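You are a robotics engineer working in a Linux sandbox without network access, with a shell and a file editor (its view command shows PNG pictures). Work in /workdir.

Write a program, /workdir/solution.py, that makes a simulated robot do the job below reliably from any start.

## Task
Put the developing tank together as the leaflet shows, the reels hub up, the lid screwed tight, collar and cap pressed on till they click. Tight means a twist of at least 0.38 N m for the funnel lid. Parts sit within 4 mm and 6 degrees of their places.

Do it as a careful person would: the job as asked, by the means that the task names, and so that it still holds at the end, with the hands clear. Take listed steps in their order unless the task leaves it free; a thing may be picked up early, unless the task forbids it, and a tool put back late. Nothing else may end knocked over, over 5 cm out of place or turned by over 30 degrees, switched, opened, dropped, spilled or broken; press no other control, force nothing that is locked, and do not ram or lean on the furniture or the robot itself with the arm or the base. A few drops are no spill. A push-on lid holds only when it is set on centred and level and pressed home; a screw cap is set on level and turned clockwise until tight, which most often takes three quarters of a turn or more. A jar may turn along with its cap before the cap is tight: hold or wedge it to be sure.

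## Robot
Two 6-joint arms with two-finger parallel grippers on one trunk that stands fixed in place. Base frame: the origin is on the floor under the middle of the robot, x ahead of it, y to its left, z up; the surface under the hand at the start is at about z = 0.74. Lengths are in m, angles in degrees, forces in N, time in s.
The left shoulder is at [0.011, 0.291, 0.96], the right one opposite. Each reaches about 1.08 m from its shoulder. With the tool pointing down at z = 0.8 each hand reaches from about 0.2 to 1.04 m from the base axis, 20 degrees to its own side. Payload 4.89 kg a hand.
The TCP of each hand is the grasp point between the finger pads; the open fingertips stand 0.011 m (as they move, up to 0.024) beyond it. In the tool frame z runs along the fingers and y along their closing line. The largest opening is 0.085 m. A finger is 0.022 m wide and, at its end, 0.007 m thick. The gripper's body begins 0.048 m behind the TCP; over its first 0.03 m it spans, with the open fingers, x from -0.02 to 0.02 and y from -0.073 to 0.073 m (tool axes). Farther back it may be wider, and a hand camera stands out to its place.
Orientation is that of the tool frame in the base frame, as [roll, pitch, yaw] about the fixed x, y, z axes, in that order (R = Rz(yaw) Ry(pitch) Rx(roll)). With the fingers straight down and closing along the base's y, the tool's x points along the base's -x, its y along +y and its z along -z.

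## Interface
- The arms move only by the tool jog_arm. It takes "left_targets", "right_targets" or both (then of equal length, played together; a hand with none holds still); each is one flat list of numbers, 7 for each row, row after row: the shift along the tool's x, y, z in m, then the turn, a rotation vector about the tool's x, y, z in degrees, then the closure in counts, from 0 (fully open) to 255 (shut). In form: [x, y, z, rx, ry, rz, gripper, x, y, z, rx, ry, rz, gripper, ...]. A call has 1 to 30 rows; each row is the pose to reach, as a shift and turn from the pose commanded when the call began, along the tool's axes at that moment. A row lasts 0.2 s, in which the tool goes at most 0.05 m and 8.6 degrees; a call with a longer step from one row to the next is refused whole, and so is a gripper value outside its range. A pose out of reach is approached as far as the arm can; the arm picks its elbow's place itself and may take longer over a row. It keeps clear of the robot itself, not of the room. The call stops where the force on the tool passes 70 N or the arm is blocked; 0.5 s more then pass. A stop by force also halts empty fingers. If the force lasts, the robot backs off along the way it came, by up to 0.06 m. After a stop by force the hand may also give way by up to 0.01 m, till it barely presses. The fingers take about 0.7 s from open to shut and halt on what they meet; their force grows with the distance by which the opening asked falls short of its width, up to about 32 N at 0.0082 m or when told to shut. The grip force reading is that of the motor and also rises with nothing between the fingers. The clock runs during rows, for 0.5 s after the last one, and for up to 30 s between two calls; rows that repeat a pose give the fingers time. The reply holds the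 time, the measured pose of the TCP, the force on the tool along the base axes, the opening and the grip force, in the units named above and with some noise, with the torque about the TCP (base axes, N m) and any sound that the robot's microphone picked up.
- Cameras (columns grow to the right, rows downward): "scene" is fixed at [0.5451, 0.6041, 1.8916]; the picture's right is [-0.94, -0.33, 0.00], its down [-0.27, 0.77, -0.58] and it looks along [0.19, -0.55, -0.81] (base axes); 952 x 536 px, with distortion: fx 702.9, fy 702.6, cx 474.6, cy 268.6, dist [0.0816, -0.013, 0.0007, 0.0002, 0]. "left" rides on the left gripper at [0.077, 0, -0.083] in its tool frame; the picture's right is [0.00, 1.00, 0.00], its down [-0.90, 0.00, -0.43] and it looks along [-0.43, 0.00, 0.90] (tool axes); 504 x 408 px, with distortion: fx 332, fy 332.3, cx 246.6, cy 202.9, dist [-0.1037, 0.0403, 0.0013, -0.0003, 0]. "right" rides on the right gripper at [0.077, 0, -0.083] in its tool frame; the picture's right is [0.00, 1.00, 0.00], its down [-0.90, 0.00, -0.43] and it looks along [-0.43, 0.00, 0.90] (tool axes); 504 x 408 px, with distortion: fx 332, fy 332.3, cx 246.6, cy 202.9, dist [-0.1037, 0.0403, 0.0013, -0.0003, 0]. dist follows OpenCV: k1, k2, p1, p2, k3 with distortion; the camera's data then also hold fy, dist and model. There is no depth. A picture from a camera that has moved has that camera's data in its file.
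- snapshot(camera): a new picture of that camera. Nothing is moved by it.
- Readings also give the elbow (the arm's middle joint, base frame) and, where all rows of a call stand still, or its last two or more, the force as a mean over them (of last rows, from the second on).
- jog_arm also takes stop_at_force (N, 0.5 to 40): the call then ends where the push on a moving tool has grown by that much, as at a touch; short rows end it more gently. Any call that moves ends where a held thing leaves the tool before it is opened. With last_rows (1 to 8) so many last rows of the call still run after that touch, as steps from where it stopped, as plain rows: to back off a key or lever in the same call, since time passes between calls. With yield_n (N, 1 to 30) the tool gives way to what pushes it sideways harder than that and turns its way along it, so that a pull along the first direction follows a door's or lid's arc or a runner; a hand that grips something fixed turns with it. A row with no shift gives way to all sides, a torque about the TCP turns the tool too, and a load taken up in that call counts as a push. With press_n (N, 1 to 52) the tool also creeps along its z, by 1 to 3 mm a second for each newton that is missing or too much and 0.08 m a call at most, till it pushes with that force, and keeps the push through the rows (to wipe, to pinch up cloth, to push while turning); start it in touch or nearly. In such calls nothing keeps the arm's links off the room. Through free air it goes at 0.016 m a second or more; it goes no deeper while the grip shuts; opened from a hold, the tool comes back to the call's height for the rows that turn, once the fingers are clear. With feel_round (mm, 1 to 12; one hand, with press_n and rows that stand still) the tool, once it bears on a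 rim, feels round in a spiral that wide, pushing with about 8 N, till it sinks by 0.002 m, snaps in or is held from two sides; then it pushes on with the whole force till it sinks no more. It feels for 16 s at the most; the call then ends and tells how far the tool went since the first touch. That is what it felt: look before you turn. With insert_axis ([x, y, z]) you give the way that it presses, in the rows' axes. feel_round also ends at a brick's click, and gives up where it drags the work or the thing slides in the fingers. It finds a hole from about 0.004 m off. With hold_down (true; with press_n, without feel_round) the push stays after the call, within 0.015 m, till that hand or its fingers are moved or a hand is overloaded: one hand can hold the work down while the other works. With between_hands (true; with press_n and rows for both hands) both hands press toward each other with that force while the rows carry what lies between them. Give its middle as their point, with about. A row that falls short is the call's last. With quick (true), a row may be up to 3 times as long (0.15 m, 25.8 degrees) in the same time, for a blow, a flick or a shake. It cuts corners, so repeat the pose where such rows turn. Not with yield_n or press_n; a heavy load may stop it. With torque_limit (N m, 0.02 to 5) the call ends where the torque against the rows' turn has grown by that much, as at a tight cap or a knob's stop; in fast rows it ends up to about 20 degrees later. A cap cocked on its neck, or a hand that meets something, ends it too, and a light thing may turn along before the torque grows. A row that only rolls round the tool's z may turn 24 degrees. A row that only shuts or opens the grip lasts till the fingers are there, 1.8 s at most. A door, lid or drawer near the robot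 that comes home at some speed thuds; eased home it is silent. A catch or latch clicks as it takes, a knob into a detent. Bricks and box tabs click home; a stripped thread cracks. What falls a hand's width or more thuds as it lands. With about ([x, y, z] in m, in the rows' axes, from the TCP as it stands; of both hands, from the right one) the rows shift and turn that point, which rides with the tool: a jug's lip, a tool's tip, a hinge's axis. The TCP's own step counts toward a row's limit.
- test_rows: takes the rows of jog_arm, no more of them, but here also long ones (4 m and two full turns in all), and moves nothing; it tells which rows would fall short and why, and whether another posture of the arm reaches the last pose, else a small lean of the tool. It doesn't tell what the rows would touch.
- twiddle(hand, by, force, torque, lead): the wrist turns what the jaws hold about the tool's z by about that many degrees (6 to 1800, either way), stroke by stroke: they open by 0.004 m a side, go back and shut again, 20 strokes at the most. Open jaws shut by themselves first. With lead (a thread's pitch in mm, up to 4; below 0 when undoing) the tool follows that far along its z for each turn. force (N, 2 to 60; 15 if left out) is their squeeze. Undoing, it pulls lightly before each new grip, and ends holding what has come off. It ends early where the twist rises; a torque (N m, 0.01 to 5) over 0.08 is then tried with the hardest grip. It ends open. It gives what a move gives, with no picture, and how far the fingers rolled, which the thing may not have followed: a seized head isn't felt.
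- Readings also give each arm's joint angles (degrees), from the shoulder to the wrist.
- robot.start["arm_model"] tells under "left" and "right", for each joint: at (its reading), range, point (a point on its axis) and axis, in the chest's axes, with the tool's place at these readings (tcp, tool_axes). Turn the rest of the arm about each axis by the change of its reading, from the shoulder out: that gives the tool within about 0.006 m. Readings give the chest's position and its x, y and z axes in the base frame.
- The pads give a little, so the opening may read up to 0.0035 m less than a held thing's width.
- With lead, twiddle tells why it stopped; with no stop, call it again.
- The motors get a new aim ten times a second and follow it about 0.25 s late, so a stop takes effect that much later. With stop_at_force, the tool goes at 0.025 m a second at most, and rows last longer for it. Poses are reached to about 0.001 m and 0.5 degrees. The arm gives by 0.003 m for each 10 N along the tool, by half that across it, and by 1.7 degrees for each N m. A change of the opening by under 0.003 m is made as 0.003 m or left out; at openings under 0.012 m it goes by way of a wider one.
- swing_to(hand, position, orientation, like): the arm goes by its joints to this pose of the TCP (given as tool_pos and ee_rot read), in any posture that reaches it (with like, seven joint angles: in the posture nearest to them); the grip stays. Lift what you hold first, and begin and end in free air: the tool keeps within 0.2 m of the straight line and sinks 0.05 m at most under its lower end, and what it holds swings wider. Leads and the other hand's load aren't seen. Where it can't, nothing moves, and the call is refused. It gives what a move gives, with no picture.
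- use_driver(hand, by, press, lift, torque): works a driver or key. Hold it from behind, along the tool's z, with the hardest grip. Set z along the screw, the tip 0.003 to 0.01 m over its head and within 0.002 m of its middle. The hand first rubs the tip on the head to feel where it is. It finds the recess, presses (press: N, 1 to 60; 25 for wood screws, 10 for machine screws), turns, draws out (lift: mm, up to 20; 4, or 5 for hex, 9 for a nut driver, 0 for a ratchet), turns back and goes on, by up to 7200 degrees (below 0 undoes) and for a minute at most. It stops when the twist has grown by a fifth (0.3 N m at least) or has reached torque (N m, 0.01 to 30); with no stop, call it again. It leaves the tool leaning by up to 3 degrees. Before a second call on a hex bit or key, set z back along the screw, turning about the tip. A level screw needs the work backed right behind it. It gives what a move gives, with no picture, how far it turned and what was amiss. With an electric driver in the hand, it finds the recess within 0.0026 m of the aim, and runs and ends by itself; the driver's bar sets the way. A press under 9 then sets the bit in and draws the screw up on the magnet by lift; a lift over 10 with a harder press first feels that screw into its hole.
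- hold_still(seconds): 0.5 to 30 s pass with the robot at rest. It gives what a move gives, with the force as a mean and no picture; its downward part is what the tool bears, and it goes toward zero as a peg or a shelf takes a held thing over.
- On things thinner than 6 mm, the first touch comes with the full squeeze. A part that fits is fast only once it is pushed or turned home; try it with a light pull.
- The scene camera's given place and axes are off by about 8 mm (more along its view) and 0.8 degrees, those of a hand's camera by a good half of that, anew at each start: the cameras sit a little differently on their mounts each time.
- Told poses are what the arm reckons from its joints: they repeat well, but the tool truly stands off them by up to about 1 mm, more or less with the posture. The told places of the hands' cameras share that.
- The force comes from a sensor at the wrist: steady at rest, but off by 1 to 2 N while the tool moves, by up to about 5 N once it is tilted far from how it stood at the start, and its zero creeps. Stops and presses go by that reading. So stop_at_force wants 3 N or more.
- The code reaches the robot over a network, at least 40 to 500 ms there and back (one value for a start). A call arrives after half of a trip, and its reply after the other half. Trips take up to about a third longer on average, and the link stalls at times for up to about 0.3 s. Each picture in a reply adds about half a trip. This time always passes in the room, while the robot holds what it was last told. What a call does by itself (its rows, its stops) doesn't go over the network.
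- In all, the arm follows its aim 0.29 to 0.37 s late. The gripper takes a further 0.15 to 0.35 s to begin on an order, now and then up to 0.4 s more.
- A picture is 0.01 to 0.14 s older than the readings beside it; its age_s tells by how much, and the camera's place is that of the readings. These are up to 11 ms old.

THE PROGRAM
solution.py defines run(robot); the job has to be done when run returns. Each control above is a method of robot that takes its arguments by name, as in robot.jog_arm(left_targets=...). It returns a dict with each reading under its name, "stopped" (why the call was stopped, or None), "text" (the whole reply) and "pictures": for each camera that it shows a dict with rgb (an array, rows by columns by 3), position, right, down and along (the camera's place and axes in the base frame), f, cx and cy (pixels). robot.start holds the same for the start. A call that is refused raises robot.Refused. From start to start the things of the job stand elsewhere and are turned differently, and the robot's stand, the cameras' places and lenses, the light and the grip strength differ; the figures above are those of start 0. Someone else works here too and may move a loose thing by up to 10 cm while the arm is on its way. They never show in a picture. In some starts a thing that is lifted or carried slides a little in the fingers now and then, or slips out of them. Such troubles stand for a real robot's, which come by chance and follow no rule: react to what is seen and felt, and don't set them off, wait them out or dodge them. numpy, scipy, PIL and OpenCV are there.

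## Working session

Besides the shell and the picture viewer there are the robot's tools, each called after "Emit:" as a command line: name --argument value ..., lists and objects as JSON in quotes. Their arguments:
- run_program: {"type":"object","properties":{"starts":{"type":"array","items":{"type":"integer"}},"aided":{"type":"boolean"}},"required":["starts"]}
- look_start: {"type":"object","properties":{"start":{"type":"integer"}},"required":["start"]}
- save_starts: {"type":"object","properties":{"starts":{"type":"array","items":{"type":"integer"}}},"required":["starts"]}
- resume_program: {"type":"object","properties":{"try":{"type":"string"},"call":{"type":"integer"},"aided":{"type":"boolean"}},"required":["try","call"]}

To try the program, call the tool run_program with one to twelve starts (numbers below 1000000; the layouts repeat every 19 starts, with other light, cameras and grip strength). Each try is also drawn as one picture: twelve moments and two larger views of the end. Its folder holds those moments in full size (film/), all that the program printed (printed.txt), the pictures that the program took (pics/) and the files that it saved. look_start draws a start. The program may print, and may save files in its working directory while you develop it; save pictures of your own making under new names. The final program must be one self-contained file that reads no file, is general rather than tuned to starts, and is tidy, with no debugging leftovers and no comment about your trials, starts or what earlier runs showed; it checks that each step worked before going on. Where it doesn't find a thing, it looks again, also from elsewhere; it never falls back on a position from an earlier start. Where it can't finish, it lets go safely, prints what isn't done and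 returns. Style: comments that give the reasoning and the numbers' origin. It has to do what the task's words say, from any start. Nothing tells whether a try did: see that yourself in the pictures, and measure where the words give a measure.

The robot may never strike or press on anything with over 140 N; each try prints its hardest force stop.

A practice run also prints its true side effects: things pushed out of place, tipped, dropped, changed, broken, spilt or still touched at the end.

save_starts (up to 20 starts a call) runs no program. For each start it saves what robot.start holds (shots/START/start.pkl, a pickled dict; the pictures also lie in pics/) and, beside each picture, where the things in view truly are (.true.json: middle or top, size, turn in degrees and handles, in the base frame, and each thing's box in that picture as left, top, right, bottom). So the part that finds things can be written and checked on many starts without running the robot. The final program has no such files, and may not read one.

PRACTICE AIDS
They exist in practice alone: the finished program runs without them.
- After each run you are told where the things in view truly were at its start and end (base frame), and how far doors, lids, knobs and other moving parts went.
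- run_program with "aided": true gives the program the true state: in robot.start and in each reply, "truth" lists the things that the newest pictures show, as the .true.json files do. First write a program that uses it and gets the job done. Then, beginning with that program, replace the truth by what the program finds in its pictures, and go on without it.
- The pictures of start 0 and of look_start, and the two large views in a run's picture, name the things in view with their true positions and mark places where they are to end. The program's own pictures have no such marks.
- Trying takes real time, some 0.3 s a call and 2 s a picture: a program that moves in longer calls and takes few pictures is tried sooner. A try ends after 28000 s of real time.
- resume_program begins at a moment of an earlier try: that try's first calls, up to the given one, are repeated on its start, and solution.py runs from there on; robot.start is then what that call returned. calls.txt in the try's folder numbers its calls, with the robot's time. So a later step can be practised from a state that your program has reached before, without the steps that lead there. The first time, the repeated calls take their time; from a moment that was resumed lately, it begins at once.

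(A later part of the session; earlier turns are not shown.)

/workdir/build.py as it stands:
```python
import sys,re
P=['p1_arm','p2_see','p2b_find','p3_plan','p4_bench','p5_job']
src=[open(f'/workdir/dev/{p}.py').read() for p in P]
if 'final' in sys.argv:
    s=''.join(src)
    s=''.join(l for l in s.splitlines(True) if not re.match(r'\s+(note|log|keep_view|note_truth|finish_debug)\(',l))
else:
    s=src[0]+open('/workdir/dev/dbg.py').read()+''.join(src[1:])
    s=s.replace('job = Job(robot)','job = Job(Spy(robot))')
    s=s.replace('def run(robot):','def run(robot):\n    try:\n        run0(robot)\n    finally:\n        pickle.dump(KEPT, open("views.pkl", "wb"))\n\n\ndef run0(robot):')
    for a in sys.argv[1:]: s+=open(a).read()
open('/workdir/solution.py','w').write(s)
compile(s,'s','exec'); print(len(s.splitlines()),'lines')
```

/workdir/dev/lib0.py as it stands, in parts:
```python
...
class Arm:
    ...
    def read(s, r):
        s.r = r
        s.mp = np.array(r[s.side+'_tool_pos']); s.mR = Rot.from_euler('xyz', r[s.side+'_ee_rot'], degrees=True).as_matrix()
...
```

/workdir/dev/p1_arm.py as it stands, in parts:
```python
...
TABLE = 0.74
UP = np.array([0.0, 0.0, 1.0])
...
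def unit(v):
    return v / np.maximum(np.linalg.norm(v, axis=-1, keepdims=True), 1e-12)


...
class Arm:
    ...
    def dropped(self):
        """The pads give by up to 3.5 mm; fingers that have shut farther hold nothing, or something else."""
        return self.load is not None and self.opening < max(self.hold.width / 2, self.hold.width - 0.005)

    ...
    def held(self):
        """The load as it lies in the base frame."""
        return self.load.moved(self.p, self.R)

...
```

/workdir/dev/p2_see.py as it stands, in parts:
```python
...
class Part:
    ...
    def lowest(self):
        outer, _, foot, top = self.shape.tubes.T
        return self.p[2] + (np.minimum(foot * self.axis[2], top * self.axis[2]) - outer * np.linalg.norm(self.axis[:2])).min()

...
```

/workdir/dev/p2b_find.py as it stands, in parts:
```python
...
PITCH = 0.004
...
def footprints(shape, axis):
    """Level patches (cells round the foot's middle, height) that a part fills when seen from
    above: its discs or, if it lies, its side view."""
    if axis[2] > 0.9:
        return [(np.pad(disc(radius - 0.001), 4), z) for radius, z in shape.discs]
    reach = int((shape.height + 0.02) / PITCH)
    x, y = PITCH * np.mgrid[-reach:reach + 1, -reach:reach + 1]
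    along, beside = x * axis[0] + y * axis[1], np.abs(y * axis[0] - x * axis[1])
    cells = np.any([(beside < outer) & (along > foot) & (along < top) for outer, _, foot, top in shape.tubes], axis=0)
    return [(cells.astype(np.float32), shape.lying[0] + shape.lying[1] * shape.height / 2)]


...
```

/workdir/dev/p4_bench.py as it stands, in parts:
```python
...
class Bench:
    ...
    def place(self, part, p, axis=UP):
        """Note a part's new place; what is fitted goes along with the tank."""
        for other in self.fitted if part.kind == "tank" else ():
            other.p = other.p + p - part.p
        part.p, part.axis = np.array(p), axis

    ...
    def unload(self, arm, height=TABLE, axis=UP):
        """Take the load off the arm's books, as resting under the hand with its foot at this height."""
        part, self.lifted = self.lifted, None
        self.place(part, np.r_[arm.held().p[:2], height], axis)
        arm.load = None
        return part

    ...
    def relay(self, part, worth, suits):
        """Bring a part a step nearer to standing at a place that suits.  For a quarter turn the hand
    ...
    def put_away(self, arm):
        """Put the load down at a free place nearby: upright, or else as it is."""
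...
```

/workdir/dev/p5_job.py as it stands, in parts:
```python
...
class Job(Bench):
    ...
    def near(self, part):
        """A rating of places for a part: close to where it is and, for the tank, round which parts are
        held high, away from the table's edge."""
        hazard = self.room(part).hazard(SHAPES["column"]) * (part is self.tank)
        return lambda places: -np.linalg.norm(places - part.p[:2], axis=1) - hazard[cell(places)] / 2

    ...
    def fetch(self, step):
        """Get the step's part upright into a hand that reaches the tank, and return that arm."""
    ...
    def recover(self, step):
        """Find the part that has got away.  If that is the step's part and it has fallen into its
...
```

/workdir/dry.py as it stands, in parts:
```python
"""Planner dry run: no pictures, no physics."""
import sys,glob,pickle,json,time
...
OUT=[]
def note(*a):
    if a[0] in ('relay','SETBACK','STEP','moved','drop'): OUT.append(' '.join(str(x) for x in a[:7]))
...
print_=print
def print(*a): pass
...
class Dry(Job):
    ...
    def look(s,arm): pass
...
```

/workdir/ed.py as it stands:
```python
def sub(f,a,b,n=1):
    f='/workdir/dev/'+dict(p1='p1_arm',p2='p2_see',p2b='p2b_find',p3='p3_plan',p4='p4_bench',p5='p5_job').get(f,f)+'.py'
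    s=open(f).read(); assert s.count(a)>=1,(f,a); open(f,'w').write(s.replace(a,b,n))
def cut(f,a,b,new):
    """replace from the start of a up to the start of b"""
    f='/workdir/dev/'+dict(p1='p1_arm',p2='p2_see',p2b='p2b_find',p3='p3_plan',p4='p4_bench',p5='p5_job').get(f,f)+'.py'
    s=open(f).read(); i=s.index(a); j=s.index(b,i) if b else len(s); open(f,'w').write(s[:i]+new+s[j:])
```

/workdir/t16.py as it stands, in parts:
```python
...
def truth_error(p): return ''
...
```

```bash
cd /workdir; python3 - <<'EOF'
from ed import *
sub('p2b','reach = int((shape.height + 0.02) / PITCH)','reach = int((max(shape.height, shape.radius) + 0.02) / PITCH)')
EOF
cat > dev/sab2.py <<'EOF'


# ---- development only: after the survey, stands the collar on its edge and turns the cap over, then forgets that
_survey = Job.survey
def _survey2(self):
    _survey(self)
    spot, self.spot = self.spot, lambda arm, part: self.look(arm)
    mode = int(self.robot.start['pictures']['scene']['f'] * 1e4) % 2
    for kind, n in (('collar', 1), ('cap', 1 + mode)):
        part = next(p for p in self.loose if p.kind == kind)
        self.place(part, part.p + part.shape.height * UP, -UP)
        for _ in range(n):
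            try: note('SAB', kind, self.relay(part, self.near(part), lambda *_: True))
            except Setback as e:
                note('SAB setback', e); arm = self.busy[0]
                if arm.dropped(): self.loose.append(self.unload(arm))
                break
        self.place(part, np.r_[part.p[:2], TABLE])
    self.spot = spot
    global STEPS
    if SHORT:
        for step in STEPS[3], STEPS[6]:
            for attempt in range(12):
                try:
                    self.recover(STEPS[0]); arm = self.fetch(step); self.look(arm); note('SAB fetched', truth_error(arm.held())); self.put_away(arm); break
                except Setback as e: note('SETBACK', e); print(e)
        STEPS = []
SHORT = True
Job.survey = _survey2
EOF
python3 build.py dev/sab2.py; cat > t32.py <<'EOF'
exec(open('dry.py').read().split("if __name__")[0])
for s in (8,9,4,18):
  for kind,ax in (('collar',[1,0,0]),('collar',[0,1,0]),('cap',[.7,.7,0]),('cap',[0,-1,0]),('cap',[0,0,-1])):
    OUT.clear(); j=Dry(s); p=[p for p in j.loose if p.kind==kind][0]; p.axis=unit(np.array(ax,float)); p.p[2]-=p.lowest()-TABLE; t=time.time()
    try: j.fetch([x for x in STEPS if x.kind==kind][0]); r='ok'
    except (GiveUp,Setback) as e: r=str(e)
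    print_(s,kind,ax,r,'%.0fs'%(time.time()-t),[' '.join(x[:5] for x in o.split()[1:6]) for o in OUT])
EOF
python3 t32.py | cut -c1-210
```

```text
1660 lines
8 collar [1, 0, 0] ok 0s ['colla left 0.0 0 0', 'colla left 135.0 -45 45']
8 collar [0, 1, 0] ok 5s ['colla left -90.0 30 -60']
8 cap [0.7, 0.7, 0] ok 0s ['cap left 45.0 -45 45']
8 cap [0, -1, 0] ok 0s ['cap left -90.0 0 0', 'cap left 45.0 -45 45']
8 cap [0, 0, -1] ok 0s ['cap left 0 -45 45.0', 'cap left -135. -45 45']
9 collar [1, 0, 0] ok 1s ['colla left 0.0 0 0', 'colla left 135.0 -45 45']
9 collar [0, 1, 0] ok 5s ['colla left -90.0 0 0', 'colla left 0.0 45 -45']
9 cap [0.7, 0.7, 0] ok 5s ['cap left 45.0 0 0', 'cap left -180. -45 45']
9 cap [0, -1, 0] ok 0s ['cap right -90.0 -45 45']
9 cap [0, 0, -1] ok 2s ['cap right -60 -45 45.0', 'cap right -45.0 -45 45']
4 collar [1, 0, 0] ok 2s ['tank left 0 0 0', 'colla right 180.0 -20 -20', 'colla right -90.0 -45 45']
4 collar [0, 1, 0] ok 4s ['tank left 0 0 0', 'colla right -90.0 -40 -40', 'colla right -90.0 -45 45']
4 cap [0.7, 0.7, 0] ok 0s ['cap right 45.0 0 0', 'cap right 90.0 -45 45']
4 cap [0, -1, 0] ok 0s ['cap right -90.0 -45 45']
4 cap [0, 0, -1] ok 1s ['cap right -90 -45 45.0', 'cap right 90.0 -45 45']
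18 collar [1, 0, 0] ok 0s ['colla left 0.0 0 0', 'colla left 90.0 -45 45']
18 collar [0, 1, 0] ok 0s ['colla left 90.0 -45 45']
18 cap [0.7, 0.7, 0] the cap is out of reach 0s []
18 cap [0, -1, 0] the cap is out of reach 0s []
18 cap [0, 0, -1] ok 1s ['cap right 180 -45 45.0', 'cap left 135.0 -45 45']
```

Emit:
run_program --starts '[8,9,11]' --aided true

```text
start 8: the program ran to its end; ended at 341 s after 138 calls; force stops 0; side effects: none; picture: runs/029_start8/film.png
truly, at the start (base frame, m): developing tank middle [0.709, -0.057, 0.813], turned -87.0 degrees; centre column middle [0.912, 0.2, 0.807], turned 88.0 degrees; film reel middle [0.859, 0.402, 0.767], turned -164.0 degrees; film reel middle [0.871, 0.075, 0.767], turned 89.0 degrees; stirring rod middle [0.824, -0.223, 0.773], turned -169.0 degrees; reel collar middle [0.803, 0.297, 0.746], turned -38.0 degrees; funnel lid middle [0.912, -0.124, 0.762], turned 15.0 degrees; tank cap middle [0.665, 0.133, 0.748], turned -72.0 degrees; rod holder middle [0.77, -0.29, 0.755], turned -90.0 degrees
truly, at the end (base frame, m): developing tank middle [0.709, -0.057, 0.813], turned -87.0 degrees; centre column middle [0.912, 0.2, 0.807], turned 88.0 degrees; film reel middle [0.859, 0.402, 0.767], turned -164.0 degrees; stirring rod middle [0.824, -0.223, 0.773], turned -169.0 degrees; funnel lid middle [0.912, -0.124, 0.762], turned 15.0 degrees; tank cap middle [0.667, 0.144, 0.748], turned -79.0 degrees
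the collar wasn't seen where it had been
the cap wasn't seen where it had been
the cap lies upside down
The tank is put together.

start 9: the program ran to its end; ended at 264 s after 109 calls; force stops 0; side effects: none; picture: runs/029_start9/film.png
truly, at the start (base frame, m): developing tank middle [0.878, 0.212, 0.813], turned 13.0 degrees; centre column middle [0.666, 0.13, 0.807], turned 142.0 degrees; film reel middle [0.896, 0.488, 0.767], turned -24.0 degrees; film reel middle [0.726, 0.48, 0.767], turned -144.0 degrees; stirring rod middle [0.805, 0.062, 0.773], turned 82.0 degrees; reel collar middle [0.908, 0.378, 0.746], turned 97.0 degrees; funnel lid middle [0.885, -0.078, 0.762], turned 91.0 degrees; tank cap middle [0.719, 0.016, 0.748], turned 168.0 degrees; rod holder middle [0.77, -0.19, 0.755], turned -90.0 degrees
truly, at the end (base frame, m): developing tank middle [0.878, 0.212, 0.813], turned 13.0 degrees; centre column middle [0.666, 0.13, 0.807], turned 142.0 degrees; film reel middle [0.896, 0.488, 0.767], turned -24.0 degrees; film reel middle [0.726, 0.48, 0.767], turned -144.0 degrees; stirring rod middle [0.805, 0.062, 0.773], turned 82.0 degrees; reel collar middle [0.789, 0.324, 0.746], turned -16.0 degrees; funnel lid middle [0.885, -0.078, 0.762], turned 91.0 degrees; tank cap middle [0.728, -0.012, 0.748], turned 108.0 degrees
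the collar wasn't seen where it had been
the cap wasn't seen where it had been
The tank is put together.

start 11: the program ran to its end; ended at 348 s after 136 calls; force stops 0; side effects: none; picture: runs/029_start11/film.png
truly, at the start (base frame, m): developing tank middle [0.798, 0.107, 0.813], turned 113.0 degrees; centre column middle [0.668, 0.019, 0.807], turned -152.0 degrees; film reel middle [0.986, 0.438, 0.767], turned -167.0 degrees; film reel middle [0.774, 0.371, 0.767], turned -94.0 degrees; stirring rod middle [0.907, -0.281, 0.773], turned 159.0 degrees; reel collar middle [0.661, -0.089, 0.746], turned 44.0 degrees; funnel lid middle [0.873, -0.158, 0.762], turned 73.0 degrees; tank cap middle [0.698, -0.196, 0.748], turned 163.0 degrees
truly, at the end (base frame, m): developing tank middle [0.798, 0.107, 0.813], turned 113.0 degrees; centre column middle [0.668, 0.019, 0.807], turned -152.0 degrees; film reel middle [0.986, 0.438, 0.767], turned -167.0 degrees; film reel middle [0.774, 0.371, 0.767], turned -94.0 degrees; stirring rod middle [0.907, -0.281, 0.773], turned 159.0 degrees; reel collar middle [0.667, -0.108, 0.746], turned -24.0 degrees; funnel lid middle [0.873, -0.158, 0.762], turned 73.0 degrees; tank cap middle [0.637, -0.201, 0.768], turned 177.0 degrees
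the collar wasn't seen where it had been
the cap wasn't seen where it had been
the cap lies upside down
the cap wasn't seen where it had been
the cap lies upside down
the cap wasn't seen where it had been
Stopped, because the cap is out of reach. Not fitted: column, reel, reel, collar, lid, rod, cap
```

```bash
cd /workdir; for d in $(ls -d runs/* | tail -3); do echo "== $d"; grep -E "^(SAB|SETBACK|relay|refound|spot|gripped|lowered|load|  MOVED)" $d/log.txt | grep -v "^load.*q" | sed -e 's/  */ /g' -e 's/ from .*//' | cut -c1-100 | grep -v "^load\|MOVED" | head -44; done
```

```text
== runs/029_start11
relay collar right 0 -45 45.0 [ 0.67 -0.11 0.76] [-0.71 0.71 -0. ]
gripped collar 0.0372 [-0.61 -0.43 0. ] 0.82 0.55 ERR [-0.64 -0.34 -1.8 ] tilt 0
lowered collar -0.0003 0.005 [ 2.3 -1. 0.3]
SAB collar True
relay cap right 75 -45 45.0 [ 0.7 -0.21 0.77] [ 0. 1. -0.]
gripped cap 0.0559 [ 0.61 -0.42 0. ] 0.76 0.31 ERR [ 0.64 -0.13 -1.25] tilt 0
lowered cap 0.0005 0.005 [-0.1 -1.4 0.1]
SAB cap True
spot collar [-3.32 0.87 0. ] 1.0 0.09 ERR [ 1.58 2.56 -10.8 ] tilt 90
refound collar [-0.82 -6.96 18.7 ] [-0.64 0.77 0. ] ERR [-0.54 0.25 0.7 ] tilt 90
SETBACK the collar wasn't seen where it had been
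relay collar left 130.05434699462722 -45 45 [ 0.67 -0.11 0.74] [0. 0. 1.]
spot collar [-1.14 1.34 0. ] 1.0 0.91 ERR [-2.04 1.26 0.7 ] tilt 90
gripped collar 0.0379 [-0.12 -0.69 0. ] 0.59 0.75 ERR [-1.72 1.1 0.7 ] tilt 90
lowered collar 0.0013 0.005 [ 0.2 -0.1 4.7]
spot collar [ 2.01 -0.14 0. ] 1.0 0.9 ERR [ 1.33 -0.04 1.2 ] tilt 180
gripped collar 0.0377 [-0.15 0.38 0. ] 0.71 0.96 ERR [1.18 0.29 0.2 ] tilt 180
SAB fetched ERR [0.77 0.55 0.28] tilt 180
lowered collar 0.0001 0.005 [0.3 0.2 0.2]
spot cap [ 0.2 -8.33 0. ] 1.0 0.16 ERR [ -4.21 -15.97 -19.25] tilt 90
refound cap [ 5.21 0.75 28. ] [-0.01 1. 0. ] ERR [0.75 1.86 0. ] tilt 90
SETBACK the cap wasn't seen where it had been
relay cap right 90.35106056232553 -45 45 [ 0.66 -0.2 0.74] [0. 0. 1.]
spot cap [ 0.35 -0.07 0. ] 1.0 0.9 ERR [1.13 1.79 0. ] tilt 90
gripped cap 0.0547 [ 0.18 -0.65 0. ] 0.62 0.69 ERR [0.67 1.14 0. ] tilt 90
lowered cap 0.004 0.005 [ 1.1 -0.7 0.5]
SETBACK the cap lies upside down
relay cap right -15 -45 45.0 [ 0.67 -0.21 0.77] [ 0. 1. -0.]
spot cap [-0.21 -0.49 0. ] 1.0 0.71 ERR [-0.46 0.28 -1.25] tilt 180
gripped cap 0.0559 [-0.46 -0.06 0. ] 0.75 0.73 ERR [ 0.09 0.26 -1.25] tilt 180
lowered cap 0.0007 0.005 [ 0.5 -1.5 -0.3]
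relay cap left 90.0 -45 45 [ 0.66 -0.2 0.74] [0. 0. 1.]
spot cap [0. 0. 0.] 1.0 0.0 ERR [ -9.13 -32.94 20. ] tilt 180
refound cap [ 8.77 42.36 -28. ] [0. 0. 1.] ERR [-0.36 0.67 0.75] tilt 180
SETBACK the cap wasn't seen where it had been
SETBACK the cap lies upside down
relay cap right -45 -45 45.0 [ 0.67 -0.21 0.77] [ 0. 1. -0.]
spot cap [-0.53 0.84 0. ] 1.0 0.74 ERR [-0.41 0.19 -1.25] tilt 180
gripped cap 0.0552 [-0.25 -0.05 0. ] 0.75 0.76 ERR [ 0.07 -0.13 -1.25] tilt 180
lowered cap 0.0005 0.005 [ 0.6 -1.6 0.4]
relay cap left 90.0 -45 45 [ 0.66 -0.2 0.74] [0. 0. 1.]
spot cap [-1.01 -6.76 0. ] 1.0 0.14 ERR [30.14 -8.33 0. ] tilt 90
refound cap [-30.47 17.25 0. ] [-0.04 -1. 0. ] ERR [-0.12 -1.8 0. ] tilt 90
SETBACK the cap wasn't seen where it had been
== runs/029_start8
relay collar left -90 -45 45.0 [0.8 0.28 0.76] [ 0. 1. -0.]
gripped collar 0.0381 [0.35 1.08 0. ] 0.83 0.57 ERR [ 1.24 1.49 -1.8 ] tilt 0
lowered collar -0.0004 0.005 [-0.6 -1.7 1.4]
SAB collar True
relay cap left 0 -45 45.0 [0.67 0.14 0.77] [-0.71 -0.71 -0. ]
gripped cap 0.056 [-3.05 -1.63 0. ] 0.76 0.23 ERR [-2.21 -0.94 -1.25] tilt 0
lowered cap 0.0008 0.005 [0.2 0.3 1.8]
SAB cap True
spot collar [ 4.62 -7.6 0. ] 1.0 0.11 ERR [ 5.33 -8.65 -10.8 ] tilt 90
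refound collar [-0.1 7.9 18.7] [-0.01 -1. 0. ] ERR [ 0.55 -0.35 0.7 ] tilt 90
SETBACK the collar wasn't seen where it had been
relay collar left -90.52186423091807 -45 45 [0.8 0.29 0.74] [0. 0. 1.]
spot collar [0.14 0.7 0. ] 1.0 1.0 ERR [0.74 0.35 0.7 ] tilt 90
gripped collar 0.0381 [0.52 0.14 0. ] 0.6 0.84 ERR [1.13 0.49 0.7 ] tilt 90
lowered collar 0.0006 0.005 [-0.4 0.3 0.7]
spot collar [ 0.37 -0.24 0. ] 1.0 0.91 ERR [1.27 0.2 1.2 ] tilt 0
gripped collar 0.0371 [-0.78 0.32 0. ] 0.7 0.97 ERR [0.49 0.36 0.2 ] tilt 0
SAB fetched ERR [-0.07 0.46 0.89] tilt 0
lowered collar 0.0001 0.005 [-0.9 -0.5 0.9]
spot cap [1.19 0.53 0. ] 1.0 0.17 ERR [ 9.46 3.49 -19.25] tilt 90
refound cap [-2.09 1.81 28. ] [-0.71 -0.7 0. ] ERR [-0.05 -1.38 0. ] tilt 90
SETBACK the cap wasn't seen where it had been
relay cap left -135.3841027727706 -45 45 [0.67 0.14 0.74] [0. 0. 1.]
spot cap [-1.01 -0.08 0. ] 1.0 0.9 ERR [-1.01 -1.52 0. ] tilt 90
gripped cap 0.0547 [1.23 0.67 0. ] 0.61 0.86 ERR [ 0.34 -0.96 -1. ] tilt 90
lowered cap 0.0018 0.005 [0.2 0.1 0.9]
SETBACK the cap lies upside down
relay cap left 0 -45 45.0 [0.67 0.15 0.77] [-0.71 -0.71 -0. ]
spot cap [0.41 0.24 0. ] 1.0 0.84 
gripped cap 0.0547 [-0.48 0.36 0. ] 0.72 0.77 ERR [ 0.3 1.12 -1.25] tilt 180
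lowered cap -0.0002 0.005 [ 0.4 -0.1 1.8]
relay cap left -135.0 -45 45 [0.67 0.14 0.74] [0. 0. 1.]
spot cap [0.73 0.46 0. ] 1.0 0.94 ERR [ 0.33 -0.25 0. ] tilt 90
gripped cap 0.0557 [ 0.3 -0.24 0. ] 0.61 1.0 ERR [ 0.38 -0.24 0. ] tilt 90
lowered cap -0.0001 0.005 [ 0.2 -0.3 1.8]
spot cap [0.15 0.74 0. ] 1.0 0.93 ERR [0.99 0.45 0.75] tilt 0
gripped cap 0.055 [0.1 0.33 0. ] 0.6 0.78 ERR [1.09 0.73 0.75] tilt 0
SAB fetched ERR [0.67 0.8 0.4 ] tilt 0
lowered cap -0.0 0.005 [-0.6 -0.6 0. ]
== runs/029_start9
relay collar left 0 45 -45.0 [0.79 0.33 0.76] [-0.71 -0.71 -0. ]
gripped collar 0.0374 [0.49 0.37 0. ] 0.51 0.98 ERR [-0.34 0.29 -1.8 ] tilt 0
lowered collar -0.0002 0.005 [2.9 2.2 1.4]
SAB collar True
relay cap right -60 -45 45.0 [ 0.72 -0.01 0.77] [ 0.71 -0.71 -0. ]
gripped cap 0.0556 [ 0.7 -0. 0. ] 0.74 0.46 ERR [ 1.4 -0.68 -1.25] tilt 0
lowered cap 0.0006 0.005 [-0.5 0.8 0.5]
SAB cap True
spot collar [5.93 2.08 0. ] 1.0 0.11 ERR [ 11.34 5.07 -10.8 ] tilt 90
refound collar [-10.03 -7.29 18.7 ] [0.71 0.71 0. ] ERR [0.47 0.79 0.7 ] tilt 90
SETBACK the collar wasn't seen where it had been
relay collar left -134.9884952953343 30 -60 [0.79 0.32 0.74] [0. 0. 1.]
spot collar [ 0.14 -0.82 0. ] 1.0 0.96 ERR [ 0.6 -0.02 0.7 ] tilt 90
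gripped collar 0.0381 [0.8 0.45 0. ] 0.79 0.91 ERR [0.95 0.89 0.7 ] tilt 90
lowered collar 0.0016 0.005 [3.7 2.4 0.7]
spot collar [ 0.24 -1.01 0. ] 1.0 0.93 ERR [ 0.16 -0.61 1.2 ] tilt 0
gripped collar 0.0381 [-0.22 0.3 0. ] 0.71 0.98 ERR [-0.07 -0.32 0.2 ] tilt 0
SAB fetched ERR [-0.01 -0.32 1.16] tilt 0
lowered collar 0.0 0.005 [-0.2 0. 0.8]
spot cap [10.08 -7.81 0. ] 1.0 0.17 ERR [ 4.92 -2.24 -19.25] tilt 90
refound cap [ 9.91 -10.58 28. ] [-0.71 0.71 0. ] ERR [-1.42 1.19 0. ] tilt 90
SETBACK the cap wasn't seen where it had been
relay cap left -45.11859339108949 30 -60 [ 0.73 -0.01 0.74] [0. 0. 1.]
spot cap [0.26 0.11 0. ] 1.0 1.0 ERR [-1.18 1.28 0. ] tilt 90
gripped cap 0.0556 [ 0.7 -0.36 0. ] 0.72 0.73 ERR [-1.63 0.75 -1. ] tilt 90
lowered cap -0.0029 0.005 [-2.3 -0.1 1.9]
spot cap [-0.56 -1.15 0. ] 1.0 0.98 ERR [0.37 0.13 0.75] tilt 0
gripped cap 0.0556 [0.18 0.18 0. ] 0.62 0.98 ERR [0.54 0.36 0.75] tilt 0
SAB fetched ERR [0.45 0.52 0.93] tilt 0
lowered cap -0.0001 0.005 [-0.3 -0.5 0.3]
```

```bash
cd /workdir && ls && wc -l dev/*.py && cat build.py && python3 build.py && wc -l solution.py
```

```text
build.py
dev
dev_bak1
dev_bak2
dev_bak3
dev_bak4
dry.py
ed.py
geo.py
lg.sh
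mc.py
mont.py
pics
runs
shots
sl.sh
slips.py
solution.py
start0
t1.py
t10.py
t11.py
t12.py
t13.py
t14.py
t15.py
t16.py
t17.py
t18.py
t19.py
t2.py
t20.py
t21.py
t22.py
t23.py
t24.py
t25.py
t26.py
t27.py
t28.py
t29.py
t3.py
t30.py
t31.py
t32.py
t4.py
t5.py
t6.py
t7.py
t8.py
t9.py
v
vi.py
vis.py
    37 dev/dbg.py
    16 dev/e10.py
    28 dev/e11.py
    14 dev/e12.py
    18 dev/e13.py
    23 dev/e2.py
    32 dev/e3.py
    35 dev/e4.py
    25 dev/e5.py
     8 dev/e6.py
    19 dev/e7.py
    14 dev/e8.py
    35 dev/e9.py
    56 dev/lib0.py
   188 dev/p1_arm.py
   302 dev/p2_see.py
   144 dev/p2b_find.py
   205 dev/p3_plan.py
   418 dev/p4_bench.py
   330 dev/p5_job.py
    41 dev/sab.py
    29 dev/sab2.py
  2017 total
import sys,re
P=['p1_arm','p2_see','p2b_find','p3_plan','p4_bench','p5_job']
src=[open(f'/workdir/dev/{p}.py').read() for p in P]
if 'final' in sys.argv:
    s=''.join(src)
    s=''.join(l for l in s.splitlines(True) if not re.match(r'\s+(note|log|keep_view|note_truth|finish_debug)\(',l))
else:
    s=src[0]+open('/workdir/dev/dbg.py').read()+''.join(src[1:])
    s=s.replace('job = Job(robot)','job = Job(Spy(robot))')
    s=s.replace('def run(robot):','def run(robot):\n    try:\n        run0(robot)\n    finally:\n        pickle.dump(KEPT, open("views.pkl", "wb"))\n\n\ndef run0(robot):')
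    for a in sys.argv[1:]: s+=open(a).read()
open('/workdir/solution.py','w').write(s)
compile(s,'s','exec'); print(len(s.splitlines()),'lines')
1631 lines
1631 solution.py
```

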